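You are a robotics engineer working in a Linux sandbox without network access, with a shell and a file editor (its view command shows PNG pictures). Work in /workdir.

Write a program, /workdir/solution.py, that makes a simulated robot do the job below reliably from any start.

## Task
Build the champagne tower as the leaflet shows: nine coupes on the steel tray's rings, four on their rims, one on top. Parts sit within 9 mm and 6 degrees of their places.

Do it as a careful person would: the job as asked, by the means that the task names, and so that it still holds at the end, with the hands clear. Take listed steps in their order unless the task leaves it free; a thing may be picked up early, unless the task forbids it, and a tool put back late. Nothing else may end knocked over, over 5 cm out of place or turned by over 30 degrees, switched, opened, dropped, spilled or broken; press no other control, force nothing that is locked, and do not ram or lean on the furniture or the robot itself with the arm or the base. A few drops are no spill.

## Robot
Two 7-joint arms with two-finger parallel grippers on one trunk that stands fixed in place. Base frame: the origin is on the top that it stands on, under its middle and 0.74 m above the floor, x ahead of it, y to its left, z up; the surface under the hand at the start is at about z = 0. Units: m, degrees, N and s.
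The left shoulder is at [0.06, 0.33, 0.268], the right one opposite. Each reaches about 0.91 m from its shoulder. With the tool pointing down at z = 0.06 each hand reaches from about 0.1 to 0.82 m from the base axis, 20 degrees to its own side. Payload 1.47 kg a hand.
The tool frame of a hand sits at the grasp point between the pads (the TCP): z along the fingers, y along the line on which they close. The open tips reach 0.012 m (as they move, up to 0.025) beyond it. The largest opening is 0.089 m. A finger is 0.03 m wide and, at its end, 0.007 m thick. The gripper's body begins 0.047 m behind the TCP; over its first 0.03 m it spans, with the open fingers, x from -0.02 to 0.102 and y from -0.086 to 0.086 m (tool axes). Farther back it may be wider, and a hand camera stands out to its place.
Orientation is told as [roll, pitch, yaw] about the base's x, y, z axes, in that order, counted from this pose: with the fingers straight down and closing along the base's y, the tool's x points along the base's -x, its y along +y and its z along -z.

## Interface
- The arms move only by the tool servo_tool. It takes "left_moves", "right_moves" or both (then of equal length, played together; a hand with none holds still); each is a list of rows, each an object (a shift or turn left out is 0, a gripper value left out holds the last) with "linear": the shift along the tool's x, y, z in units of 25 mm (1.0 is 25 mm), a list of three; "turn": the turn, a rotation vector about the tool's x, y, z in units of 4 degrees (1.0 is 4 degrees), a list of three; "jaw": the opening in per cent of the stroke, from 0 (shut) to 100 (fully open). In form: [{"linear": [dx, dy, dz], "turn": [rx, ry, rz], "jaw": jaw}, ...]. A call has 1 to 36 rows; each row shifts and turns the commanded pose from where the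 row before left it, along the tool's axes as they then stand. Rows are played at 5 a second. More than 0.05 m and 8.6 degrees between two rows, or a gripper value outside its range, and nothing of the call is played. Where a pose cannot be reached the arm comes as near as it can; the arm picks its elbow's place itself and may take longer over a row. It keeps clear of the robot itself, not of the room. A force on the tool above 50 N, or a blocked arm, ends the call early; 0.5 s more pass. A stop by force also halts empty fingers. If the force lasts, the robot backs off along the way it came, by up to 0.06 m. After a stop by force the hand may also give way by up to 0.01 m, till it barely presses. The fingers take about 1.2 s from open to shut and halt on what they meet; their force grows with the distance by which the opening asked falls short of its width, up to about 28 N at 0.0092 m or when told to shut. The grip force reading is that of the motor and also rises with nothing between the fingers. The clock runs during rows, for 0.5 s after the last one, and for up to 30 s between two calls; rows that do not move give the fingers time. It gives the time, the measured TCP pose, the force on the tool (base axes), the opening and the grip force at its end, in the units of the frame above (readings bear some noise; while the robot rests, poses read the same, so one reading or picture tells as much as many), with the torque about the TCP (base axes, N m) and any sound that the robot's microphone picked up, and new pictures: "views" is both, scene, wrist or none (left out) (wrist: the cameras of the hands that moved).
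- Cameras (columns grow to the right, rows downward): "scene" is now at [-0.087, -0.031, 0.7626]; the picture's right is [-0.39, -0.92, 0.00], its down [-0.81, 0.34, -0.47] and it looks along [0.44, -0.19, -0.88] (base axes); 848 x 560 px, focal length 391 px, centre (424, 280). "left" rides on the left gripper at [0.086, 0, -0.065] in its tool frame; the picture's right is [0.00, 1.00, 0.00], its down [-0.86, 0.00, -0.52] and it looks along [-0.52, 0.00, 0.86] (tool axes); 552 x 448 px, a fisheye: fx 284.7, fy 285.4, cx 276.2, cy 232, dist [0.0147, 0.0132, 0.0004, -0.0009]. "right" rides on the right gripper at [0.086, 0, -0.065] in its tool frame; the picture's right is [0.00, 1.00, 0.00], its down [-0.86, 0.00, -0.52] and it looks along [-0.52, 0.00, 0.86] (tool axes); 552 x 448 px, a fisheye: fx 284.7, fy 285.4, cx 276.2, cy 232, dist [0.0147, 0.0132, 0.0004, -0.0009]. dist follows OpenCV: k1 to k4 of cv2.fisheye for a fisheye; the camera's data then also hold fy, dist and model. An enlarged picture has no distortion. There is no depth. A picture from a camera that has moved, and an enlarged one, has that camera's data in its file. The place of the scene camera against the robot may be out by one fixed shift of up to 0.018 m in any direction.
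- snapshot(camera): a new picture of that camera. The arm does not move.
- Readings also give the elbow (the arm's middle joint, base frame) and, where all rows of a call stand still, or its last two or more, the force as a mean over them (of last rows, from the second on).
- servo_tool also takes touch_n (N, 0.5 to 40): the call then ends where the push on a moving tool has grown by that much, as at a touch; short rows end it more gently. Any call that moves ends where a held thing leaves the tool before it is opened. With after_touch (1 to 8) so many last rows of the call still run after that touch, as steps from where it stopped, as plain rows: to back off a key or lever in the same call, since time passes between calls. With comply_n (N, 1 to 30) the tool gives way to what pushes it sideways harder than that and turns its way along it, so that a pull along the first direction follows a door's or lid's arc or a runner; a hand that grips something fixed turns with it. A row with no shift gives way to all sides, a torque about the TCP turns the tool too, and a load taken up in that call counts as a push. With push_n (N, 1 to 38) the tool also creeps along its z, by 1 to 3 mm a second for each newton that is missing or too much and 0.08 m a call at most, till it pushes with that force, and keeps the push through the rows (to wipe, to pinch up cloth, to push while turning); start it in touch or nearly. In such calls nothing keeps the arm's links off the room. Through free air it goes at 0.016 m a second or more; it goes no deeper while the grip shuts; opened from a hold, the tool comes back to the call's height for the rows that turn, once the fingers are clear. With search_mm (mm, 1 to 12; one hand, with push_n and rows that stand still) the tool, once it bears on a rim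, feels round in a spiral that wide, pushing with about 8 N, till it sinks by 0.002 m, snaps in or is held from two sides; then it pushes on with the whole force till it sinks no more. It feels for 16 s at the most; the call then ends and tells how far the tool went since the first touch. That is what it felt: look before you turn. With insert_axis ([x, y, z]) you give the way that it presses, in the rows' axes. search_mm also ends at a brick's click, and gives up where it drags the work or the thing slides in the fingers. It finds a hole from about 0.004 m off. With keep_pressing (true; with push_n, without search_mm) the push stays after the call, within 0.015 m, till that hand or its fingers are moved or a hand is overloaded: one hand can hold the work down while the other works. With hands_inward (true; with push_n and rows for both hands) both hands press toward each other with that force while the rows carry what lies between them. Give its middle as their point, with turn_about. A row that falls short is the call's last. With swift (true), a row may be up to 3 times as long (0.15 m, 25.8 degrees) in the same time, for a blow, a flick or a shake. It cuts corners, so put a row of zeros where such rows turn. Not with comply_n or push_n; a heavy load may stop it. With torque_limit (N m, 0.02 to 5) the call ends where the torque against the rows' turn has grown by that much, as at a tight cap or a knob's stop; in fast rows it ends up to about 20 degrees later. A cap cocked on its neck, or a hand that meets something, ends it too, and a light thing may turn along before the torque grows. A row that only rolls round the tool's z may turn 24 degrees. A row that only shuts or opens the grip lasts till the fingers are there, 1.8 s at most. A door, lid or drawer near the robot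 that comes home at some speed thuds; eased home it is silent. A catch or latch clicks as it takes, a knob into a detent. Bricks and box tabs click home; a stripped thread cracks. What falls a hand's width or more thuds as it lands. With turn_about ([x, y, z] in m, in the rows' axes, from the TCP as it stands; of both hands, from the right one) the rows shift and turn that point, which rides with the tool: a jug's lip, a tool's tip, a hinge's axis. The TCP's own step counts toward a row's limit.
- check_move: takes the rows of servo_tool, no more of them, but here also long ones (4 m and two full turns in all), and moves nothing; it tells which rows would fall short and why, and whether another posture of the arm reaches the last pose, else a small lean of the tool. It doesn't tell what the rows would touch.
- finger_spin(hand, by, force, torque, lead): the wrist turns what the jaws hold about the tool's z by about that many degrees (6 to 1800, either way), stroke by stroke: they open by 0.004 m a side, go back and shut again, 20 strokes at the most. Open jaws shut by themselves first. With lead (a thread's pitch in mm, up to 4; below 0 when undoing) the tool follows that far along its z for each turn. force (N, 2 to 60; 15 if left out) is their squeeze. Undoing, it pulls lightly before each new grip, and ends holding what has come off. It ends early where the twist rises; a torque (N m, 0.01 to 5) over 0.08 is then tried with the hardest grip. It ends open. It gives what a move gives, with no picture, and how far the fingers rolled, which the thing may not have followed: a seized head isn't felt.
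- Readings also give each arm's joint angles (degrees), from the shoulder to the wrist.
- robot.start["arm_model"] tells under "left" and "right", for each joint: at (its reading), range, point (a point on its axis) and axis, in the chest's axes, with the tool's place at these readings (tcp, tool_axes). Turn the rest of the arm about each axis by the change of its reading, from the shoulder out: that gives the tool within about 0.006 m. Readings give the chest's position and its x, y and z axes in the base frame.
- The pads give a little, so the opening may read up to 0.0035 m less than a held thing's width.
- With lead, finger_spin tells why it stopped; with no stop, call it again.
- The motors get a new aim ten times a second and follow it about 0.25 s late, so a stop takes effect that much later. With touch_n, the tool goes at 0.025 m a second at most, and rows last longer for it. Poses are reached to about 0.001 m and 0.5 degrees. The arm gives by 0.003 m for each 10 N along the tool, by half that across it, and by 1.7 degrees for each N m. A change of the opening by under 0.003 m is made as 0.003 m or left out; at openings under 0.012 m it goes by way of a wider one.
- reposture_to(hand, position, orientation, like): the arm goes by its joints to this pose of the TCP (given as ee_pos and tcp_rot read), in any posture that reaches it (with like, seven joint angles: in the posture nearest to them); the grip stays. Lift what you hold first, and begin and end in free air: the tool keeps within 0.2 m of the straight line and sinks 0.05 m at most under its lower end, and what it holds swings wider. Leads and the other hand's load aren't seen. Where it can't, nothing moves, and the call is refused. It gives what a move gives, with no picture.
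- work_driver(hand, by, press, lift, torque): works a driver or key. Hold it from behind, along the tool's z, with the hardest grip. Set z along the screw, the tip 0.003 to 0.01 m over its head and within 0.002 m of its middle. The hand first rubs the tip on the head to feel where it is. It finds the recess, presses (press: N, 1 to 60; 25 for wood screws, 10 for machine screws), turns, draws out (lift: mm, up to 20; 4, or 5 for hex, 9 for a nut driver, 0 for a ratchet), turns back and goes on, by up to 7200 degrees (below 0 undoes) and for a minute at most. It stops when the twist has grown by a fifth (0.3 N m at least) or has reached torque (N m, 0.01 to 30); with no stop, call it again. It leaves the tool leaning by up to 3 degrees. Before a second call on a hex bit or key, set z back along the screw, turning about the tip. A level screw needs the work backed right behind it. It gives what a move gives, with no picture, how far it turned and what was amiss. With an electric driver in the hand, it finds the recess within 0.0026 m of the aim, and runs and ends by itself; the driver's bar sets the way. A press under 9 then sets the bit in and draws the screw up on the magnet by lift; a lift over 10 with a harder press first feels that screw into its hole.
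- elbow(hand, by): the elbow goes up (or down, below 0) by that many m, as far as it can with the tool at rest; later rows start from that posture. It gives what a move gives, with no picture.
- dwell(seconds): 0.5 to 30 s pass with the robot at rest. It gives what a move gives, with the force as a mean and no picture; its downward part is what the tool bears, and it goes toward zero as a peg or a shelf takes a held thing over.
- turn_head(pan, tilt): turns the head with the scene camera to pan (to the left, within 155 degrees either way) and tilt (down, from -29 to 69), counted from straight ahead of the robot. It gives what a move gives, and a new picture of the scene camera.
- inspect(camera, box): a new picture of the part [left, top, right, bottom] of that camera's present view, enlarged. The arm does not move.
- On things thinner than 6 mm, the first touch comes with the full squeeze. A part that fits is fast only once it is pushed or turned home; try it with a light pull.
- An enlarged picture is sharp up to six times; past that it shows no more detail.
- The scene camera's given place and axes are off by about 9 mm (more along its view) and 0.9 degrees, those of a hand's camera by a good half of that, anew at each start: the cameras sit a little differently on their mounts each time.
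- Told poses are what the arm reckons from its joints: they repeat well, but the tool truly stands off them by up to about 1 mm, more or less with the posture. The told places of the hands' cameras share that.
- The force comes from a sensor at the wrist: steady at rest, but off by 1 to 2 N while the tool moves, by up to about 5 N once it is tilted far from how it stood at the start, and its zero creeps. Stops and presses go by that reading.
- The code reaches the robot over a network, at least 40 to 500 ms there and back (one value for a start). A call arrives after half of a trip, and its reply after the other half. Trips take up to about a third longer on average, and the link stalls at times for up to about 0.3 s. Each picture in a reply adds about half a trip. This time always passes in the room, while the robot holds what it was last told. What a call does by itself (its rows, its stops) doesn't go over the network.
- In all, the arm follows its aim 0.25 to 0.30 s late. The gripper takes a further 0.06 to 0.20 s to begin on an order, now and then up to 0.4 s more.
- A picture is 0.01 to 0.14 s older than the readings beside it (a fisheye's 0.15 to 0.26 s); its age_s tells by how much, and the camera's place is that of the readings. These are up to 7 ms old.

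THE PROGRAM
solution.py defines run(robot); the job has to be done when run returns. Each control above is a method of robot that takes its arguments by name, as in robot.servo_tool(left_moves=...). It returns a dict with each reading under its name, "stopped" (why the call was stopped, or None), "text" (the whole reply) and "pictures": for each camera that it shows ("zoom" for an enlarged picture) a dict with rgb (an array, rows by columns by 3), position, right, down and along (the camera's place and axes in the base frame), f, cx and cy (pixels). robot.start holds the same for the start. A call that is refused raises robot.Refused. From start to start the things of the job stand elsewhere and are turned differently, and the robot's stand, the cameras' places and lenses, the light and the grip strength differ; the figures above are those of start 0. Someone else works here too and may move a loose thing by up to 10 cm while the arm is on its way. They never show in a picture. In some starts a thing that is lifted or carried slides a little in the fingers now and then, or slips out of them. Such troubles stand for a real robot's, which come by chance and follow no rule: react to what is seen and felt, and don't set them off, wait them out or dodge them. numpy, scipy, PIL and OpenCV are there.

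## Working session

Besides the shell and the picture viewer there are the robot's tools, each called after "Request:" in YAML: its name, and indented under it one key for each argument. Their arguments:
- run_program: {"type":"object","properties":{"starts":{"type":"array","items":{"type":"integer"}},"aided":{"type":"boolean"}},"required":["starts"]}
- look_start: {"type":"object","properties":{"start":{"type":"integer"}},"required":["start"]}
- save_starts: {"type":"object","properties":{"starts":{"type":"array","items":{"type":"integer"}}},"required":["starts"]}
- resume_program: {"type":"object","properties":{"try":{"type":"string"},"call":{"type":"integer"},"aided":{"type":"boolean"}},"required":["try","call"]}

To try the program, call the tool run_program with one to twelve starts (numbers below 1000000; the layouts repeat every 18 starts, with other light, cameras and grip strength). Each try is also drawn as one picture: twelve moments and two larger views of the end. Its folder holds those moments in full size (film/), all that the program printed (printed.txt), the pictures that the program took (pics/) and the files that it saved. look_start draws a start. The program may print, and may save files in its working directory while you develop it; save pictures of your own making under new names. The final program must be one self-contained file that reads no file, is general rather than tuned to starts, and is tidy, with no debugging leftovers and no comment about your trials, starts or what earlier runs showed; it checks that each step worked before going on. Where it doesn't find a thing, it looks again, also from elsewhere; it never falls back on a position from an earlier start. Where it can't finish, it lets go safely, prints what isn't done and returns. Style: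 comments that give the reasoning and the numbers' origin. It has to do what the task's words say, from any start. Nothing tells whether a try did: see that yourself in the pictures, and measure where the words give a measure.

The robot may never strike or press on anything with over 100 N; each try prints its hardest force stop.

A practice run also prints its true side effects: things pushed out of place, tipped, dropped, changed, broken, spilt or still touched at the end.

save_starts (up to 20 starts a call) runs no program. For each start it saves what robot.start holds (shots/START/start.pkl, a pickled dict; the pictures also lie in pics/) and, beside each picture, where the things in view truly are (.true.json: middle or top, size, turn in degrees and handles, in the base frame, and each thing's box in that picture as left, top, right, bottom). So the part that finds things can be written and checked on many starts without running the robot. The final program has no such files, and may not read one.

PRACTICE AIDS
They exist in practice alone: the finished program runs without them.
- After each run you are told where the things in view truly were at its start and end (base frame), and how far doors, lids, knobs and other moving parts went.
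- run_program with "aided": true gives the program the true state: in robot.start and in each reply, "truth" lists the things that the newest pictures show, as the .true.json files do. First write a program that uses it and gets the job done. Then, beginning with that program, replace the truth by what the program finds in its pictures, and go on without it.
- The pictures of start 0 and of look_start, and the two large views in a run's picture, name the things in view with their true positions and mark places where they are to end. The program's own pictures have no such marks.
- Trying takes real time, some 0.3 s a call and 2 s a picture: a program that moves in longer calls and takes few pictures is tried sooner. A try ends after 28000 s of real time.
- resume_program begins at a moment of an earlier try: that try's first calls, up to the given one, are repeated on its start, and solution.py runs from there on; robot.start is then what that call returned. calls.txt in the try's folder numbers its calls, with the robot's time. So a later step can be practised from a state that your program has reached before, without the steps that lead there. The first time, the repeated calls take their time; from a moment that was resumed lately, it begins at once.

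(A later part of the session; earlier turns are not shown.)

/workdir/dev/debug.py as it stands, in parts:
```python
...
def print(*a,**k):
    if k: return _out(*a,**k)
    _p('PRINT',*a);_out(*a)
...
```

Request:
run_program:
  starts: [1001,2002,3003,4004,5005,6006,7007,8008,9009,10010,11011,12016]

```text
start 1001: the program ran to its end; ended at 625 s after 190 calls; force stops 0; side effects: none; picture: runs/013_start1001/film.png
truly, at the start (base frame, m): square steel tray middle [0.335, -0.3, 0.007], turned 90.0 degrees; gold-rimmed coupe middle [0.355, 0.193, 0.055], turned 179.0 degrees; gold-rimmed coupe middle [0.208, 0.169, 0.055], turned -170.0 degrees; gold-rimmed coupe middle [0.314, 0.05, 0.055], turned -167.0 degrees; gold-rimmed coupe middle [0.448, 0.065, 0.055], turned -121.0 degrees; gold-rimmed coupe middle [0.068, -0.148, 0.055], turned -141.0 degrees; gold-rimmed coupe middle [0.335, -0.068, 0.055], turned -48.0 degrees; gold-rimmed coupe middle [0.464, -0.065, 0.055], turned -10.0 degrees; gold-rimmed coupe middle [0.384, -0.836, 0.055], turned 98.0 degrees; gold-rimmed coupe middle [0.203, -0.659, 0.055], turned 30.0 degrees; gold-rimmed coupe middle [0.25, -0.823, 0.055], turned -30.0 degrees; gold-rimmed coupe middle [0.4, -0.703, 0.055], turned 3.0 degrees; gold-rimmed coupe middle [0.213, -0.537, 0.055], turned 177.0 degrees; gold-rimmed coupe middle [0.335, -0.532, 0.055], turned -149.0 degrees; gold-rimmed coupe middle [0.453, -0.532, 0.055], turned -112.0 degrees; leaflet middle [-0.017, -0.702, 0.133], turned 101.0 degrees
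truly, at the end (base frame, m): square steel tray middle [0.335, -0.3, 0.007], turned 90.0 degrees; gold-rimmed coupe middle [0.334, -0.208, 0.059], turned -150.0 degrees; gold-rimmed coupe middle [0.381, -0.347, 0.17], turned 141.0 degrees; gold-rimmed coupe middle [0.428, -0.299, 0.059], turned 152.0 degrees; gold-rimmed coupe middle [0.289, -0.345, 0.17], turned 73.0 degrees; gold-rimmed coupe middle [0.242, -0.208, 0.059], turned -109.0 degrees; gold-rimmed coupe middle [0.243, -0.393, 0.059], turned -49.0 degrees; gold-rimmed coupe middle [0.336, -0.3, 0.059], turned 20.0 degrees; gold-rimmed coupe middle [0.334, -0.3, 0.281], turned 49.0 degrees; gold-rimmed coupe middle [0.427, -0.208, 0.059], turned 120.0 degrees; gold-rimmed coupe middle [0.381, -0.254, 0.17], turned 32.0 degrees; gold-rimmed coupe middle [0.289, -0.253, 0.17], turned 17.0 degrees; gold-rimmed coupe middle [0.427, -0.392, 0.059], turned -77.0 degrees; gold-rimmed coupe middle [0.335, -0.393, 0.059], turned -59.0 degrees; gold-rimmed coupe middle [0.243, -0.301, 0.059], turned -25.0 degrees; leaflet middle [-0.017, -0.702, 0.133], turned 101.0 degrees
The tower stands.

start 2002: the program ran to its end; ended at 690 s after 207 calls; force stops 0; side effects: none; picture: runs/013_start2002/film.png
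truly, at the start (base frame, m): square steel tray middle [0.335, -0.3, 0.007], turned 90.0 degrees; gold-rimmed coupe middle [0.168, 0.224, 0.055], turned -48.0 degrees; gold-rimmed coupe middle [0.169, 0.069, 0.055], turned 123.0 degrees; gold-rimmed coupe middle [0.332, 0.077, 0.055], turned -150.0 degrees; gold-rimmed coupe middle [0.47, 0.108, 0.055], turned 96.0 degrees; gold-rimmed coupe middle [0.185, -0.057, 0.055], turned -84.0 degrees; gold-rimmed coupe middle [0.332, -0.068, 0.055], turned -52.0 degrees; gold-rimmed coupe middle [0.455, -0.073, 0.055], turned -2.0 degrees; gold-rimmed coupe middle [0.24, -0.811, 0.055], turned 73.0 degrees; gold-rimmed coupe middle [0.321, -0.649, 0.055], turned 95.0 degrees; gold-rimmed coupe middle [0.437, -0.831, 0.055], turned -61.0 degrees; gold-rimmed coupe middle [0.472, -0.647, 0.055], turned -90.0 degrees; gold-rimmed coupe middle [0.208, -0.566, 0.055], turned 180.0 degrees; gold-rimmed coupe middle [0.335, -0.532, 0.055], turned -149.0 degrees; gold-rimmed coupe middle [0.48, -0.53, 0.055], turned 10.0 degrees; leaflet middle [0.028, -0.694, 0.133], turned 88.0 degrees
truly, at the end (base frame, m): square steel tray middle [0.335, -0.3, 0.007], turned 90.0 degrees; gold-rimmed coupe middle [0.242, -0.209, 0.059], turned 27.0 degrees; gold-rimmed coupe middle [0.427, -0.209, 0.059], turned -117.0 degrees; gold-rimmed coupe middle [0.381, -0.346, 0.17], turned 131.0 degrees; gold-rimmed coupe middle [0.334, -0.209, 0.059], turned 4.0 degrees; gold-rimmed coupe middle [0.427, -0.392, 0.059], turned 157.0 degrees; gold-rimmed coupe middle [0.335, -0.392, 0.059], turned -50.0 degrees; gold-rimmed coupe middle [0.244, -0.392, 0.059], turned -2.0 degrees; gold-rimmed coupe middle [0.381, -0.253, 0.17], turned 152.0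 degrees; gold-rimmed coupe middle [0.288, -0.254, 0.17], turned -131.0 degrees; gold-rimmed coupe middle [0.335, -0.3, 0.281], turned -106.0 degrees; gold-rimmed coupe middle [0.289, -0.345, 0.17], turned -119.0 degrees; gold-rimmed coupe middle [0.427, -0.3, 0.059], turned -121.0 degrees; gold-rimmed coupe middle [0.335, -0.3, 0.059], turned -179.0 degrees; gold-rimmed coupe middle [0.242, -0.3, 0.059], turned 116.0 degrees; leaflet middle [0.028, -0.694, 0.133], turned 88.0 degrees
Setback: the coupe has slid in the fingers
The tower stands.

start 3003: the program ran to its end; ended at 624 s after 192 calls; force stops 0; side effects: none; picture: runs/013_start3003/film.png
truly, at the start (base frame, m): square steel tray middle [0.335, -0.25, 0.007], turned 90.0 degrees; gold-rimmed coupe middle [0.332, 0.273, 0.055], turned -5.0 degrees; gold-rimmed coupe middle [0.189, 0.186, 0.055], turned -82.0 degrees; gold-rimmed coupe middle [0.335, 0.1, 0.055], turned -159.0 degrees; gold-rimmed coupe middle [0.455, 0.117, 0.055], turned -116.0 degrees; gold-rimmed coupe middle [0.188, 0.019, 0.055], turned 30.0 degrees; gold-rimmed coupe middle [0.325, -0.018, 0.055], turned -58.0 degrees; gold-rimmed coupe middle [0.453, -0.018, 0.055], turned -11.0 degrees; gold-rimmed coupe middle [0.393, -0.753, 0.055], turned -80.0 degrees; gold-rimmed coupe middle [0.202, -0.715, 0.055], turned -96.0 degrees; gold-rimmed coupe middle [0.342, -0.598, 0.055], turned 85.0 degrees; gold-rimmed coupe middle [0.469, -0.612, 0.055], turned 9.0 degrees; gold-rimmed coupe middle [0.2, -0.489, 0.055], turned -163.0 degrees; gold-rimmed coupe middle [0.335, -0.482, 0.055], turned -149.0 degrees; gold-rimmed coupe middle [0.458, -0.476, 0.055], turned -104.0 degrees; leaflet middle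 [-0.018, -0.623, 0.133], turned 100.0 degrees
truly, at the end (base frame, m): square steel tray middle [0.335, -0.25, 0.007], turned 90.0 degrees; gold-rimmed coupe middle [0.244, -0.158, 0.059], turned -38.0 degrees; gold-rimmed coupe middle [0.384, -0.295, 0.17], turned -129.0 degrees; gold-rimmed coupe middle [0.291, -0.295, 0.17], turned 98.0 degrees; gold-rimmed coupe middle [0.244, -0.251, 0.059], turned -146.0 degrees; gold-rimmed coupe middle [0.427, -0.249, 0.059], turned -31.0 degrees; gold-rimmed coupe middle [0.336, -0.157, 0.059], turned -103.0 degrees; gold-rimmed coupe middle [0.336, -0.25, 0.059], turned 36.0 degrees; gold-rimmed coupe middle [0.336, -0.249, 0.281], turned -93.0 degrees; gold-rimmed coupe middle [0.382, -0.203, 0.17], turned -19.0 degrees; gold-rimmed coupe middle [0.428, -0.158, 0.059], turned 160.0 degrees; gold-rimmed coupe middle [0.29, -0.202, 0.17], turned 6.0 degrees; gold-rimmed coupe middle [0.427, -0.342, 0.059], turned -59.0 degrees; gold-rimmed coupe middle [0.337, -0.342, 0.059], turned -164.0 degrees; gold-rimmed coupe middle [0.245, -0.342, 0.059], turned -149.0 degrees; leaflet middle [-0.018, -0.623, 0.133], turned 100.0 degrees
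Setback: a coupe is no longer where it was seen
The tower stands.

start 4004: the program ran to its end; ended at 636 s after 191 calls; force stops 0; side effects: none; picture: runs/013_start4004/film.png
truly, at the start (base frame, m): square steel tray middle [0.335, -0.3, 0.007], turned 90.0 degrees; gold-rimmed coupe middle [0.248, 0.198, 0.055], turned 124.0 degrees; gold-rimmed coupe middle [0.165, 0.073, 0.055], turned 178.0 degrees; gold-rimmed coupe middle [0.31, 0.059, 0.055], turned -147.0 degrees; gold-rimmed coupe middle [0.442, 0.069, 0.055], turned 180.0 degrees; gold-rimmed coupe middle [0.134, -0.083, 0.055], turned -92.0 degrees; gold-rimmed coupe middle [0.335, -0.068, 0.055], turned -48.0 degrees; gold-rimmed coupe middle [0.486, -0.061, 0.055], turned -167.0 degrees; gold-rimmed coupe middle [0.265, -0.828, 0.055], turned 49.0 degrees; gold-rimmed coupe middle [0.217, -0.65, 0.055], turned 63.0 degrees; gold-rimmed coupe middle [0.335, -0.65, 0.055], turned 100.0 degrees; gold-rimmed coupe middle [0.455, -0.726, 0.055], turned 95.0 degrees; gold-rimmed coupe middle [0.202, -0.529, 0.055], turned 175.0 degrees; gold-rimmed coupe middle [0.335, -0.532, 0.055], turned -149.0 degrees; gold-rimmed coupe middle [0.471, -0.542, 0.055], turned 151.0 degrees; leaflet middle [-0.013, -0.677, 0.133], turned 105.0 degrees
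truly, at the end (base frame, m): square steel tray middle [0.335, -0.3, 0.007], turned 90.0 degrees; gold-rimmed coupe middle [0.382, -0.252, 0.17], turned 169.0 degrees; gold-rimmed coupe middle [0.244, -0.207, 0.059], turned -77.0 degrees; gold-rimmed coupe middle [0.291, -0.345, 0.17], turned 93.0 degrees; gold-rimmed coupe middle [0.289, -0.253, 0.17], turned 46.0 degrees; gold-rimmed coupe middle [0.244, -0.299, 0.059], turned -153.0 degrees; gold-rimmed coupe middle [0.336, -0.391, 0.059], turned -34.0 degrees; gold-rimmed coupe middle [0.335, -0.207, 0.059], turned 148.0 degrees; gold-rimmed coupe middle [0.336, -0.298, 0.281], turned -148.0 degrees; gold-rimmed coupe middle [0.427, -0.299, 0.059], turned 124.0 degrees; gold-rimmed coupe middle [0.427, -0.207, 0.059], turned 176.0 degrees; gold-rimmed coupe middle [0.382, -0.344, 0.17], turned 68.0 degrees; gold-rimmed coupe middle [0.244, -0.392, 0.059], turned -156.0 degrees; gold-rimmed coupe middle [0.336, -0.3, 0.059], turned -45.0 degrees; gold-rimmed coupe middle [0.428, -0.392, 0.059], turned 167.0 degrees; leaflet middle [-0.013, -0.677, 0.133], turned 105.0 degrees
The tower stands.

start 5005: the program ran to its end; ended at 672 s after 205 calls; force stops 0; side effects: none; picture: runs/013_start5005/film.png
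truly, at the start (base frame, m): square steel tray middle [0.335, -0.3, 0.007], turned 90.0 degrees; gold-rimmed coupe middle [0.332, 0.257, 0.055], turned 178.0 degrees; gold-rimmed coupe middle [0.176, 0.124, 0.055], turned -21.0 degrees; gold-rimmed coupe middle [0.319, 0.081, 0.055], turned -153.0 degrees; gold-rimmed coupe middle [0.448, 0.064, 0.055], turned 95.0 degrees; gold-rimmed coupe middle [0.093, -0.167, 0.055], turned -115.0 degrees; gold-rimmed coupe middle [0.257, -0.067, 0.055], turned -28.0 degrees; gold-rimmed coupe middle [0.431, -0.064, 0.055], turned 1.0 degrees; gold-rimmed coupe middle [0.378, -0.857, 0.055], turned 69.0 degrees; gold-rimmed coupe middle [0.207, -0.676, 0.055], turned 51.0 degrees; gold-rimmed coupe middle [0.33, -0.655, 0.055], turned 89.0 degrees; gold-rimmed coupe middle [0.467, -0.692, 0.055], turned 131.0 degrees; gold-rimmed coupe middle [0.21, -0.529, 0.055], turned 164.0 degrees; gold-rimmed coupe middle [0.335, -0.532, 0.055], turned -149.0 degrees; gold-rimmed coupe middle [0.443, -0.528, 0.055], turned -94.0 degrees; leaflet middle [0.021, -0.669, 0.133], turned 92.0 degrees
truly, at the end (base frame, m): square steel tray middle [0.335, -0.3, 0.007], turned 90.0 degrees; gold-rimmed coupe middle [0.336, -0.208, 0.059], turned -106.0 degrees; gold-rimmed coupe middle [0.428, -0.208, 0.059], turned 96.0 degrees; gold-rimmed coupe middle [0.381, -0.345, 0.17], turned 131.0 degrees; gold-rimmed coupe middle [0.292, -0.345, 0.17], turned -69.0 degrees; gold-rimmed coupe middle [0.244, -0.208, 0.059], turned -85.0 degrees; gold-rimmed coupe middle [0.336, -0.3, 0.059], turned -133.0 degrees; gold-rimmed coupe middle [0.43, -0.392, 0.059], turned -40.0 degrees; gold-rimmed coupe middle [0.335, -0.297, 0.281], turned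 21.0 degrees; gold-rimmed coupe middle [0.289, -0.253, 0.17], turned 124.0 degrees; gold-rimmed coupe middle [0.428, -0.299, 0.059], turned 75.0 degrees; gold-rimmed coupe middle [0.382, -0.253, 0.17], turned 147.0 degrees; gold-rimmed coupe middle [0.338, -0.391, 0.059], turned -154.0 degrees; gold-rimmed coupe middle [0.245, -0.299, 0.059], turned -31.0 degrees; gold-rimmed coupe middle [0.245, -0.392, 0.059], turned -36.0 degrees; leaflet middle [0.021, -0.669, 0.133], turned 92.0 degrees
The tower stands.

start 6006: the program ran to its end; ended at 658 s after 204 calls; force stops 0; side effects: none; picture: runs/013_start6006/film.png
truly, at the start (base frame, m): square steel tray middle [0.335, -0.3, 0.007], turned 90.0 degrees; gold-rimmed coupe middle [0.175, 0.23, 0.055], turned -131.0 degrees; gold-rimmed coupe middle [0.158, 0.051, 0.055], turned -161.0 degrees; gold-rimmed coupe middle [0.303, 0.059, 0.055], turned -176.0 degrees; gold-rimmed coupe middle [0.434, 0.081, 0.055], turned -73.0 degrees; gold-rimmed coupe middle [0.109, -0.133, 0.055], turned -96.0 degrees; gold-rimmed coupe middle [0.335, -0.069, 0.055], turned -68.0 degrees; gold-rimmed coupe middle [0.455, -0.072, 0.055], turned -13.0 degrees; gold-rimmed coupe middle [0.276, -0.784, 0.055], turned -116.0 degrees; gold-rimmed coupe middle [0.217, -0.65, 0.055], turned 63.0 degrees; gold-rimmed coupe middle [0.337, -0.655, 0.055], turned 78.0 degrees; gold-rimmed coupe middle [0.467, -0.564, 0.055], turned -84.0 degrees; gold-rimmed coupe middle [0.213, -0.526, 0.055], turned 179.0 degrees; gold-rimmed coupe middle [0.335, -0.532, 0.055], turned -149.0 degrees; gold-rimmed coupe middle [0.433, -0.818, 0.055], turned 77.0 degrees; leaflet middle [0.01, -0.691, 0.133], turned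 96.0 degrees
truly, at the end (base frame, m): square steel tray middle [0.335, -0.3, 0.007], turned 90.0 degrees; gold-rimmed coupe middle [0.428, -0.207, 0.059], turned -44.0 degrees; gold-rimmed coupe middle [0.335, -0.208, 0.059], turned -42.0 degrees; gold-rimmed coupe middle [0.289, -0.254, 0.17], turned 93.0 degrees; gold-rimmed coupe middle [0.381, -0.345, 0.17], turned 166.0 degrees; gold-rimmed coupe middle [0.243, -0.208, 0.059], turned -51.0 degrees; gold-rimmed coupe middle [0.428, -0.393, 0.059], turned -115.0 degrees; gold-rimmed coupe middle [0.244, -0.301, 0.059], turned 17.0 degrees; gold-rimmed coupe middle [0.381, -0.253, 0.17], turned -43.0 degrees; gold-rimmed coupe middle [0.428, -0.299, 0.059], turned 167.0 degrees; gold-rimmed coupe middle [0.29, -0.345, 0.17], turned 64.0 degrees; gold-rimmed coupe middle [0.336, -0.299, 0.059], turned 4.0 degrees; gold-rimmed coupe middle [0.244, -0.393, 0.059], turned -135.0 degrees; gold-rimmed coupe middle [0.335, -0.392, 0.059], turned -60.0 degrees; gold-rimmed coupe middle [0.336, -0.298, 0.281], turned -120.0 degrees; leaflet middle [0.01, -0.691, 0.133], turned 96.0 degrees
Setback: a coupe is no longer where it was seen
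The tower stands.

start 7007: the program ran to its end; ended at 652 s after 198 calls; force stops 0; side effects: none; picture: runs/013_start7007/film.png
truly, at the start (base frame, m): square steel tray middle [0.335, -0.3, 0.007], turned 90.0 degrees; gold-rimmed coupe middle [0.311, 0.225, 0.055], turned 138.0 degrees; gold-rimmed coupe middle [0.141, 0.157, 0.055], turned 2.0 degrees; gold-rimmed coupe middle [0.338, 0.062, 0.055], turned -166.0 degrees; gold-rimmed coupe middle [0.455, 0.091, 0.055], turned -116.0 degrees; gold-rimmed coupe middle [0.2, -0.048, 0.055], turned 151.0 degrees; gold-rimmed coupe middle [0.335, -0.068, 0.055], turned -48.0 degrees; gold-rimmed coupe middle [0.465, -0.061, 0.055], turned -14.0 degrees; gold-rimmed coupe middle [0.323, -0.809, 0.055], turned 113.0 degrees; gold-rimmed coupe middle [0.217, -0.65, 0.055], turned 63.0 degrees; gold-rimmed coupe middle [0.335, -0.65, 0.055], turned 100.0 degrees; gold-rimmed coupe middle [0.453, -0.65, 0.055], turned 137.0 degrees; gold-rimmed coupe middle [0.217, -0.532, 0.055], turned 174.0 degrees; gold-rimmed coupe middle [0.335, -0.532, 0.055], turned -149.0 degrees; gold-rimmed coupe middle [0.453, -0.532, 0.055], turned -112.0 degrees; leaflet middle [-0.001, -0.633, 0.133], turned 103.0 degrees
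truly, at the end (base frame, m): square steel tray middle [0.335, -0.3, 0.007], turned 90.0 degrees; gold-rimmed coupe middle [0.336, -0.207, 0.059], turned -149.0 degrees; gold-rimmed coupe middle [0.244, -0.208, 0.059], turned 106.0 degrees; gold-rimmed coupe middle [0.381, -0.345, 0.17], turned 117.0 degrees; gold-rimmed coupe middle [0.382, -0.252, 0.17], turned 155.0 degrees; gold-rimmed coupe middle [0.427, -0.299, 0.059], turned 120.0 degrees; gold-rimmed coupe middle [0.336, -0.299, 0.059], turned -33.0 degrees; gold-rimmed coupe middle [0.428, -0.393, 0.059], turned -58.0 degrees; gold-rimmed coupe middle [0.336, -0.298, 0.281], turned -84.0 degrees; gold-rimmed coupe middle [0.29, -0.346, 0.17], turned 49.0 degrees; gold-rimmed coupe middle [0.289, -0.254, 0.17], turned 116.0 degrees; gold-rimmed coupe middle [0.428, -0.208, 0.059], turned -162.0 degrees; gold-rimmed coupe middle [0.335, -0.391, 0.059], turned -143.0 degrees; gold-rimmed coupe middle [0.243, -0.393, 0.059], turned 166.0 degrees; gold-rimmed coupe middle [0.243, -0.299, 0.059], turned -5.0 degrees; leaflet middle [-0.001, -0.633, 0.133], turned 103.0 degrees
The tower stands.

start 8008: the program ran to its end; ended at 650 s after 195 calls; force stops 0; side effects: none; picture: runs/013_start8008/film.png
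truly, at the start (base frame, m): square steel tray middle [0.335, -0.3, 0.007], turned 90.0 degrees; gold-rimmed coupe middle [0.088, 0.089, 0.055], turned 94.0 degrees; gold-rimmed coupe middle [0.197, 0.087, 0.055], turned 177.0 degrees; gold-rimmed coupe middle [0.32, 0.087, 0.055], turned -130.0 degrees; gold-rimmed coupe middle [0.454, 0.057, 0.055], turned -118.0 degrees; gold-rimmed coupe middle [0.079, -0.197, 0.055], turned -121.0 degrees; gold-rimmed coupe middle [0.325, -0.049, 0.055], turned -64.0 degrees; gold-rimmed coupe middle [0.454, -0.068, 0.055], turned 3.0 degrees; gold-rimmed coupe middle [0.33, -0.83, 0.055], turned 139.0 degrees; gold-rimmed coupe middle [0.205, -0.667, 0.055], turned 84.0 degrees; gold-rimmed coupe middle [0.346, -0.658, 0.055], turned 85.0 degrees; gold-rimmed coupe middle [0.499, -0.694, 0.055], turned -137.0 degrees; gold-rimmed coupe middle [0.211, -0.516, 0.055], turned -179.0 degrees; gold-rimmed coupe middle [0.335, -0.532, 0.055], turned -149.0 degrees; gold-rimmed coupe middle [0.493, -0.529, 0.055], turned -4.0 degrees; leaflet middle [0.017, -0.691, 0.133], turned 98.0 degrees
truly, at the end (base frame, m): square steel tray middle [0.335, -0.3, 0.007], turned 90.0 degrees; gold-rimmed coupe middle [0.334, -0.208, 0.059], turned 138.0 degrees; gold-rimmed coupe middle [0.379, -0.346, 0.17], turned 86.0 degrees; gold-rimmed coupe middle [0.287, -0.253, 0.17], turned 141.0 degrees; gold-rimmed coupe middle [0.426, -0.301, 0.059], turned 165.0 degrees; gold-rimmed coupe middle [0.243, -0.207, 0.059], turned -122.0 degrees; gold-rimmed coupe middle [0.429, -0.392, 0.059], turned -123.0 degrees; gold-rimmed coupe middle [0.334, -0.392, 0.059], turned 17.0 degrees; gold-rimmed coupe middle [0.334, -0.299, 0.281], turned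 -42.0 degrees; gold-rimmed coupe middle [0.287, -0.344, 0.17], turned 85.0 degrees; gold-rimmed coupe middle [0.426, -0.208, 0.059], turned 158.0 degrees; gold-rimmed coupe middle [0.379, -0.254, 0.17], turned -139.0 degrees; gold-rimmed coupe middle [0.243, -0.391, 0.059], turned -149.0 degrees; gold-rimmed coupe middle [0.335, -0.299, 0.059], turned -89.0 degrees; gold-rimmed coupe middle [0.243, -0.299, 0.059], turned 82.0 degrees; leaflet middle [0.017, -0.691, 0.133], turned 98.0 degrees
Setback: a coupe is no longer where it was seen
The tower stands.

start 9009: the program ran to its end; ended at 630 s after 188 calls; force stops 0; side effects: none; picture: runs/013_start9009/film.png
truly, at the start (base frame, m): square steel tray middle [0.335, -0.3, 0.007], turned 90.0 degrees; gold-rimmed coupe middle [0.427, 0.226, 0.055], turned -147.0 degrees; gold-rimmed coupe middle [0.207, 0.043, 0.055], turned -175.0 degrees; gold-rimmed coupe middle [0.329, 0.007, 0.055], turned 173.0 degrees; gold-rimmed coupe middle [0.471, 0.09, 0.055], turned -115.0 degrees; gold-rimmed coupe middle [0.161, -0.076, 0.055], turned -85.0 degrees; gold-rimmed coupe middle [0.151, 0.211, 0.055], turned 150.0 degrees; gold-rimmed coupe middle [0.465, -0.037, 0.055], turned -3.0 degrees; gold-rimmed coupe middle [0.253, -0.787, 0.055], turned -24.0 degrees; gold-rimmed coupe middle [0.213, -0.655, 0.055], turned 64.0 degrees; gold-rimmed coupe middle [0.341, -0.651, 0.055], turned 90.0 degrees; gold-rimmed coupe middle [0.477, -0.731, 0.055], turned -109.0 degrees; gold-rimmed coupe middle [0.214, -0.525, 0.055], turned -171.0 degrees; gold-rimmed coupe middle [0.335, -0.532, 0.055], turned -149.0 degrees; gold-rimmed coupe middle [0.45, -0.537, 0.055], turned -104.0 degrees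; leaflet middle [0.009, -0.665, 0.133], turned 98.0 degrees
truly, at the end (base frame, m): square steel tray middle [0.335, -0.3, 0.007], turned 90.0 degrees; gold-rimmed coupe middle [0.24, -0.209, 0.059], turned -148.0 degrees; gold-rimmed coupe middle [0.289, -0.345, 0.17], turned 52.0 degrees; gold-rimmed coupe middle [0.427, -0.3, 0.059], turned -175.0 degrees; gold-rimmed coupe middle [0.426, -0.209, 0.059], turned -86.0 degrees; gold-rimmed coupe middle [0.243, -0.3, 0.059], turned -148.0 degrees; gold-rimmed coupe middle [0.334, -0.209, 0.059], turned -103.0 degrees; gold-rimmed coupe middle [0.428, -0.393, 0.059], turned -49.0 degrees; gold-rimmed coupe middle [0.336, -0.299, 0.281], turned 114.0 degrees; gold-rimmed coupe middle [0.381, -0.345, 0.17], turned 108.0 degrees; gold-rimmed coupe middle [0.29, -0.254, 0.17], turned 105.0 degrees; gold-rimmed coupe middle [0.381, -0.254, 0.17], turned -107.0 degrees; gold-rimmed coupe middle [0.244, -0.392, 0.059], turned -144.0 degrees; gold-rimmed coupe middle [0.336, -0.392, 0.059], turned -61.0 degrees; gold-rimmed coupe middle [0.336, -0.3, 0.059], turned -16.0 degrees; leaflet middle [0.009, -0.665, 0.133], turned 98.0 degrees
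The tower stands.

start 10010: the program ran to its end; ended at 727 s after 198 calls; force stops 0; side effects: none; picture: runs/013_start10010/film.png
truly, at the start (base frame, m): square steel tray middle [0.335, -0.3, 0.007], turned 90.0 degrees; gold-rimmed coupe middle [0.34, 0.247, 0.055], turned 3.0 degrees; gold-rimmed coupe middle [0.198, 0.092, 0.055], turned 140.0 degrees; gold-rimmed coupe middle [0.331, 0.052, 0.055], turned -166.0 degrees; gold-rimmed coupe middle [0.466, 0.168, 0.055], turned 132.0 degrees; gold-rimmed coupe middle [0.095, -0.127, 0.055], turned -87.0 degrees; gold-rimmed coupe middle [0.271, -0.069, 0.055], turned -29.0 degrees; gold-rimmed coupe middle [0.5, -0.005, 0.055], turned -75.0 degrees; gold-rimmed coupe middle [0.371, -0.843, 0.055], turned 94.0 degrees; gold-rimmed coupe middle [0.204, -0.657, 0.055], turned 81.0 degrees; gold-rimmed coupe middle [0.353, -0.648, 0.055], turned 89.0 degrees; gold-rimmed coupe middle [0.506, -0.668, 0.055], turned -11.0 degrees; gold-rimmed coupe middle [0.182, -0.543, 0.055], turned -176.0 degrees; gold-rimmed coupe middle [0.335, -0.532, 0.055], turned -149.0 degrees; gold-rimmed coupe middle [0.453, -0.532, 0.055], turned -112.0 degrees; leaflet middle [0.017, -0.634, 0.133], turned 91.0 degrees
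truly, at the end (base frame, m): square steel tray middle [0.335, -0.3, 0.007], turned 90.0 degrees; gold-rimmed coupe middle [0.336, -0.208, 0.059], turned 78.0 degrees; gold-rimmed coupe middle [0.38, -0.254, 0.17], turned 78.0 degrees; gold-rimmed coupe middle [0.289, -0.344, 0.17], turned 74.0 degrees; gold-rimmed coupe middle [0.242, -0.208, 0.059], turned 129.0 degrees; gold-rimmed coupe middle [0.427, -0.208, 0.059], turned -28.0 degrees; gold-rimmed coupe middle [0.244, -0.392, 0.059], turned -118.0 degrees; gold-rimmed coupe middle [0.427, -0.392, 0.059], turned -150.0 degrees; gold-rimmed coupe middle [0.335, -0.299, 0.281], turned 47.0 degrees; gold-rimmed coupe middle [0.288, -0.251, 0.17], turned 110.0 degrees; gold-rimmed coupe middle [0.429, -0.299, 0.059], turned -152.0 degrees; gold-rimmed coupe middle [0.381, -0.346, 0.17], turned -42.0 degrees; gold-rimmed coupe middle [0.338, -0.3, 0.059], turned -117.0 degrees; gold-rimmed coupe middle [0.246, -0.298, 0.059], turned -48.0 degrees; gold-rimmed coupe middle [0.336, -0.391, 0.059], turned -40.0 degrees; leaflet middle [0.017, -0.634, 0.133], turned 91.0 degrees
The tower stands.

start 11011: the program ran to its end; ended at 685 s after 204 calls; force stops 0; side effects: none; picture: runs/013_start11011/film.png
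truly, at the start (base frame, m): square steel tray middle [0.335, -0.3, 0.007], turned 90.0 degrees; gold-rimmed coupe middle [0.33, 0.22, 0.055], turned 155.0 degrees; gold-rimmed coupe middle [0.158, 0.068, 0.055], turned 14.0 degrees; gold-rimmed coupe middle [0.323, 0.043, 0.055], turned 171.0 degrees; gold-rimmed coupe middle [0.458, 0.07, 0.055], turned -88.0 degrees; gold-rimmed coupe middle [0.057, -0.174, 0.055], turned 12.0 degrees; gold-rimmed coupe middle [0.315, -0.079, 0.055], turned -84.0 degrees; gold-rimmed coupe middle [0.463, -0.048, 0.055], turned -19.0 degrees; gold-rimmed coupe middle [0.236, -0.844, 0.055], turned -150.0 degrees; gold-rimmed coupe middle [0.252, -0.692, 0.055], turned -82.0 degrees; gold-rimmed coupe middle [0.382, -0.67, 0.055], turned 167.0 degrees; gold-rimmed coupe middle [0.429, -0.838, 0.055], turned 111.0 degrees; gold-rimmed coupe middle [0.217, -0.532, 0.055], turned 174.0 degrees; gold-rimmed coupe middle [0.335, -0.532, 0.055], turned -149.0 degrees; gold-rimmed coupe middle [0.458, -0.535, 0.055], turned -108.0 degrees; leaflet middle [0.016, -0.625, 0.133], turned 101.0 degrees
truly, at the end (base frame, m): square steel tray middle [0.335, -0.3, 0.007], turned 90.0 degrees; gold-rimmed coupe middle [0.335, -0.207, 0.059], turned 156.0 degrees; gold-rimmed coupe middle [0.428, -0.207, 0.059], turned 135.0 degrees; gold-rimmed coupe middle [0.429, -0.3, 0.059], turned -173.0 degrees; gold-rimmed coupe middle [0.291, -0.345, 0.17], turned 107.0 degrees; gold-rimmed coupe middle [0.244, -0.208, 0.059], turned 27.0 degrees; gold-rimmed coupe middle [0.244, -0.392, 0.059], turned 157.0 degrees; gold-rimmed coupe middle [0.428, -0.393, 0.059], turned -65.0 degrees; gold-rimmed coupe middle [0.339, -0.3, 0.281], turned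 15.0 degrees; gold-rimmed coupe middle [0.382, -0.345, 0.17], turned -39.0 degrees; gold-rimmed coupe middle [0.29, -0.252, 0.17], turned 180.0 degrees; gold-rimmed coupe middle [0.382, -0.253, 0.17], turned 127.0 degrees; gold-rimmed coupe middle [0.335, -0.392, 0.059], turned -143.0 degrees; gold-rimmed coupe middle [0.245, -0.299, 0.059], turned -46.0 degrees; gold-rimmed coupe middle [0.337, -0.299, 0.059], turned -18.0 degrees; leaflet middle [0.016, -0.625, 0.133], turned 101.0 degrees
Setback: a coupe is no longer where it was seen
The tower stands.

start 12016: the program ran to its end; ended at 638 s after 196 calls; force stops 0; side effects: none; picture: runs/013_start12016/film.png
truly, at the start (base frame, m): square steel tray middle [0.335, -0.25, 0.007], turned 90.0 degrees; gold-rimmed coupe middle [0.266, 0.273, 0.055], turned 146.0 degrees; gold-rimmed coupe middle [0.157, 0.129, 0.055], turned -175.0 degrees; gold-rimmed coupe middle [0.305, 0.112, 0.055], turned 179.0 degrees; gold-rimmed coupe middle [0.466, 0.217, 0.055], turned -149.0 degrees; gold-rimmed coupe middle [0.104, -0.043, 0.055], turned -87.0 degrees; gold-rimmed coupe middle [0.236, -0.015, 0.055], turned -60.0 degrees; gold-rimmed coupe middle [0.431, 0.028, 0.055], turned -3.0 degrees; gold-rimmed coupe middle [0.387, -0.767, 0.055], turned 30.0 degrees; gold-rimmed coupe middle [0.197, -0.63, 0.055], turned 77.0 degrees; gold-rimmed coupe middle [0.337, -0.624, 0.055], turned 72.0 degrees; gold-rimmed coupe middle [0.465, -0.617, 0.055], turned -11.0 degrees; gold-rimmed coupe middle [0.198, -0.499, 0.055], turned 172.0 degrees; gold-rimmed coupe middle [0.337, -0.497, 0.055], turned -171.0 degrees; gold-rimmed coupe middle [0.453, -0.482, 0.055], turned -112.0 degrees
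truly, at the end (base frame, m): square steel tray middle [0.335, -0.25, 0.007], turned 90.0 degrees; gold-rimmed coupe middle [0.244, -0.157, 0.059], turned 163.0 degrees; gold-rimmed coupe middle [0.336, -0.249, 0.059], turned -72.0 degrees; gold-rimmed coupe middle [0.291, -0.295, 0.17], turned 177.0 degrees; gold-rimmed coupe middle [0.243, -0.251, 0.059], turned -149.0 degrees; gold-rimmed coupe middle [0.243, -0.341, 0.059], turned -118.0 degrees; gold-rimmed coupe middle [0.335, -0.157, 0.059], turned -106.0 degrees; gold-rimmed coupe middle [0.428, -0.158, 0.059], turned -19.0 degrees; gold-rimmed coupe middle [0.336, -0.249, 0.281], turned 15.0 degrees; gold-rimmed coupe middle [0.381, -0.204, 0.17], turned 170.0 degrees; gold-rimmed coupe middle [0.382, -0.295, 0.17], turned 118.0 degrees; gold-rimmed coupe middle [0.29, -0.203, 0.17], turned -12.0 degrees; gold-rimmed coupe middle [0.427, -0.25, 0.059], turned -69.0 degrees; gold-rimmed coupe middle [0.427, -0.342, 0.059], turned -123.0 degrees; gold-rimmed coupe middle [0.336, -0.342, 0.059], turned -37.0 degrees; leaflet middle [0.005, -0.689, 0.133], turned 97.0 degrees
The tower stands.
```

```bash
cd /workdir && ls runs/013_start1001 && ls runs/013_start1001/film && cat > /tmp/ends.py <<'EOF'
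import numpy as np
from scipy.optimize import linear_sum_assignment
E = {
1001:(-0.3,[[0.334,-0.208,0.059],[0.381,-0.347,0.17],[0.428,-0.299,0.059],[0.289,-0.345,0.17],[0.242,-0.208,0.059],[0.243,-0.393,0.059],[0.336,-0.3,0.059],[0.334,-0.3,0.281],[0.427,-0.208,0.059],[0.381,-0.254,0.17],[0.289,-0.253,0.17],[0.427,-0.392,0.059],[0.335,-0.393,0.059],[0.243,-0.301,0.059]]),
2002:(-0.3,[[0.242,-0.209,0.059],[0.427,-0.209,0.059],[0.381,-0.346,0.17],[0.334,-0.209,0.059],[0.427,-0.392,0.059],[0.335,-0.392,0.059],[0.244,-0.392,0.059],[0.381,-0.253,0.17],[0.288,-0.254,0.17],[0.335,-0.3,0.281],[0.289,-0.345,0.17],[0.427,-0.3,0.059],[0.335,-0.3,0.059],[0.242,-0.3,0.059]]),
3003:(-0.25,[[0.244,-0.158,0.059],[0.384,-0.295,0.17],[0.291,-0.295,0.17],[0.244,-0.251,0.059],[0.427,-0.249,0.059],[0.336,-0.157,0.059],[0.336,-0.25,0.059],[0.336,-0.249,0.281],[0.382,-0.203,0.17],[0.428,-0.158,0.059],[0.29,-0.202,0.17],[0.427,-0.342,0.059],[0.337,-0.342,0.059],[0.245,-0.342,0.059]]),
4004:(-0.3,[[0.382,-0.252,0.17],[0.244,-0.207,0.059],[0.291,-0.345,0.17],[0.289,-0.253,0.17],[0.244,-0.299,0.059],[0.336,-0.391,0.059],[0.335,-0.207,0.059],[0.336,-0.298,0.281],[0.427,-0.299,0.059],[0.427,-0.207,0.059],[0.382,-0.344,0.17],[0.244,-0.392,0.059],[0.336,-0.3,0.059],[0.428,-0.392,0.059]]),
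5005:(-0.3,[[0.336,-0.208,0.059],[0.428,-0.208,0.059],[0.381,-0.345,0.17],[0.292,-0.345,0.17],[0.244,-0.208,0.059],[0.336,-0.3,0.059],[0.43,-0.392,0.059],[0.335,-0.297,0.281],[0.289,-0.253,0.17],[0.428,-0.299,0.059],[0.382,-0.253,0.17],[0.338,-0.391,0.059],[0.245,-0.299,0.059],[0.245,-0.392,0.059]]),
6006:(-0.3,[[0.428,-0.207,0.059],[0.335,-0.208,0.059],[0.289,-0.254,0.17],[0.381,-0.345,0.17],[0.243,-0.208,0.059],[0.428,-0.393,0.059],[0.244,-0.301,0.059],[0.381,-0.253,0.17],[0.428,-0.299,0.059],[0.29,-0.345,0.17],[0.336,-0.299,0.059],[0.244,-0.393,0.059],[0.335,-0.392,0.059],[0.336,-0.298,0.281]]),
7007:(-0.3,[[0.336,-0.207,0.059],[0.244,-0.208,0.059],[0.381,-0.345,0.17],[0.382,-0.252,0.17],[0.427,-0.299,0.059],[0.336,-0.299,0.059],[0.428,-0.393,0.059],[0.336,-0.298,0.281],[0.29,-0.346,0.17],[0.289,-0.254,0.17],[0.428,-0.208,0.059],[0.335,-0.391,0.059],[0.243,-0.393,0.059],[0.243,-0.299,0.059]]),
8008:(-0.3,[[0.334,-0.208,0.059],[0.379,-0.346,0.17],[0.287,-0.253,0.17],[0.426,-0.301,0.059],[0.243,-0.207,0.059],[0.429,-0.392,0.059],[0.334,-0.392,0.059],[0.334,-0.299,0.281],[0.287,-0.344,0.17],[0.426,-0.208,0.059],[0.379,-0.254,0.17],[0.243,-0.391,0.059],[0.335,-0.299,0.059],[0.243,-0.299,0.059]]),
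9009:(-0.3,[[0.24,-0.209,0.059],[0.289,-0.345,0.17],[0.427,-0.3,0.059],[0.426,-0.209,0.059],[0.243,-0.3,0.059],[0.334,-0.209,0.059],[0.428,-0.393,0.059],[0.336,-0.299,0.281],[0.381,-0.345,0.17],[0.29,-0.254,0.17],[0.381,-0.254,0.17],[0.244,-0.392,0.059],[0.336,-0.392,0.059],[0.336,-0.3,0.059]]),
10010:(-0.3,[[0.336,-0.208,0.059],[0.38,-0.254,0.17],[0.289,-0.344,0.17],[0.242,-0.208,0.059],[0.427,-0.208,0.059],[0.244,-0.392,0.059],[0.427,-0.392,0.059],[0.335,-0.299,0.281],[0.288,-0.251,0.17],[0.429,-0.299,0.059],[0.381,-0.346,0.17],[0.338,-0.3,0.059],[0.246,-0.298,0.059],[0.336,-0.391,0.059]]),
11011:(-0.3,[[0.335,-0.207,0.059],[0.428,-0.207,0.059],[0.429,-0.3,0.059],[0.291,-0.345,0.17],[0.244,-0.208,0.059],[0.244,-0.392,0.059],[0.428,-0.393,0.059],[0.339,-0.3,0.281],[0.382,-0.345,0.17],[0.29,-0.252,0.17],[0.382,-0.253,0.17],[0.335,-0.392,0.059],[0.245,-0.299,0.059],[0.337,-0.299,0.059]]),
12016:(-0.25,[[0.244,-0.157,0.059],[0.336,-0.249,0.059],[0.291,-0.295,0.17],[0.243,-0.251,0.059],[0.243,-0.341,0.059],[0.335,-0.157,0.059],[0.428,-0.158,0.059],[0.336,-0.249,0.281],[0.381,-0.204,0.17],[0.382,-0.295,0.17],[0.29,-0.203,0.17],[0.427,-0.25,0.059],[0.427,-0.342,0.059],[0.336,-0.342,0.059]]),
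}
for s,(y0,P) in E.items():
    T=np.array([[0.335+0.092*(x-(2-t)/2),y0+0.092*(y-(2-t)/2),0.059+0.111*t] for t in range(3) for x in range(3-t) for y in range(3-t)])
    D=np.linalg.norm(np.array(P)[:,None]-T,axis=2); i,j=linear_sum_assignment(D)
    print(s,len(P),"worst %.1f mm, mean %.1f mm"%(1e3*D[i,j].max(),1e3*D[i,j].mean()))
EOF
python3 /tmp/ends.py; for d in runs/013_*; do echo "$d: $(tr '\n' '|' < $d/printed.txt)"; done
```

```text
calls.txt
film
film.png
pics
printed.txt
solution.py
00_0s.png
01_27s.png
02_59s.png
03_93s.png
04_120s.png
05_159s.png
06_205s.png
07_257s.png
08_326s.png
09_411s.png
10_512s.png
11_625s.png
1001 14 worst 1.4 mm, mean 0.8 mm
2002 14 worst 1.4 mm, mean 0.6 mm
3003 14 worst 3.2 mm, mean 1.5 mm
4004 14 worst 2.2 mm, mean 1.4 mm
5005 14 worst 3.2 mm, mean 1.8 mm
6006 14 worst 2.2 mm, mean 1.0 mm
7007 14 worst 2.2 mm, mean 1.2 mm
8008 14 worst 2.8 mm, mean 1.5 mm
9009 14 worst 3.2 mm, mean 1.1 mm
10010 14 worst 3.6 mm, mean 1.5 mm
11011 14 worst 4.0 mm, mean 1.7 mm
12016 14 worst 2.2 mm, mean 1.0 mm
runs/013_start1001: The tower stands.|
runs/013_start10010: The tower stands.|
runs/013_start11011: Setback: a coupe is no longer where it was seen|The tower stands.|
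runs/013_start12016: The tower stands.|
runs/013_start2002: Setback: the coupe has slid in the fingers|The tower stands.|
runs/013_start3003: Setback: a coupe is no longer where it was seen|The tower stands.|
runs/013_start4004: The tower stands.|
runs/013_start5005: The tower stands.|
runs/013_start6006: Setback: a coupe is no longer where it was seen|The tower stands.|
runs/013_start7007: The tower stands.|
runs/013_start8008: Setback: a coupe is no longer where it was seen|The tower stands.|
runs/013_start9009: The tower stands.|
```

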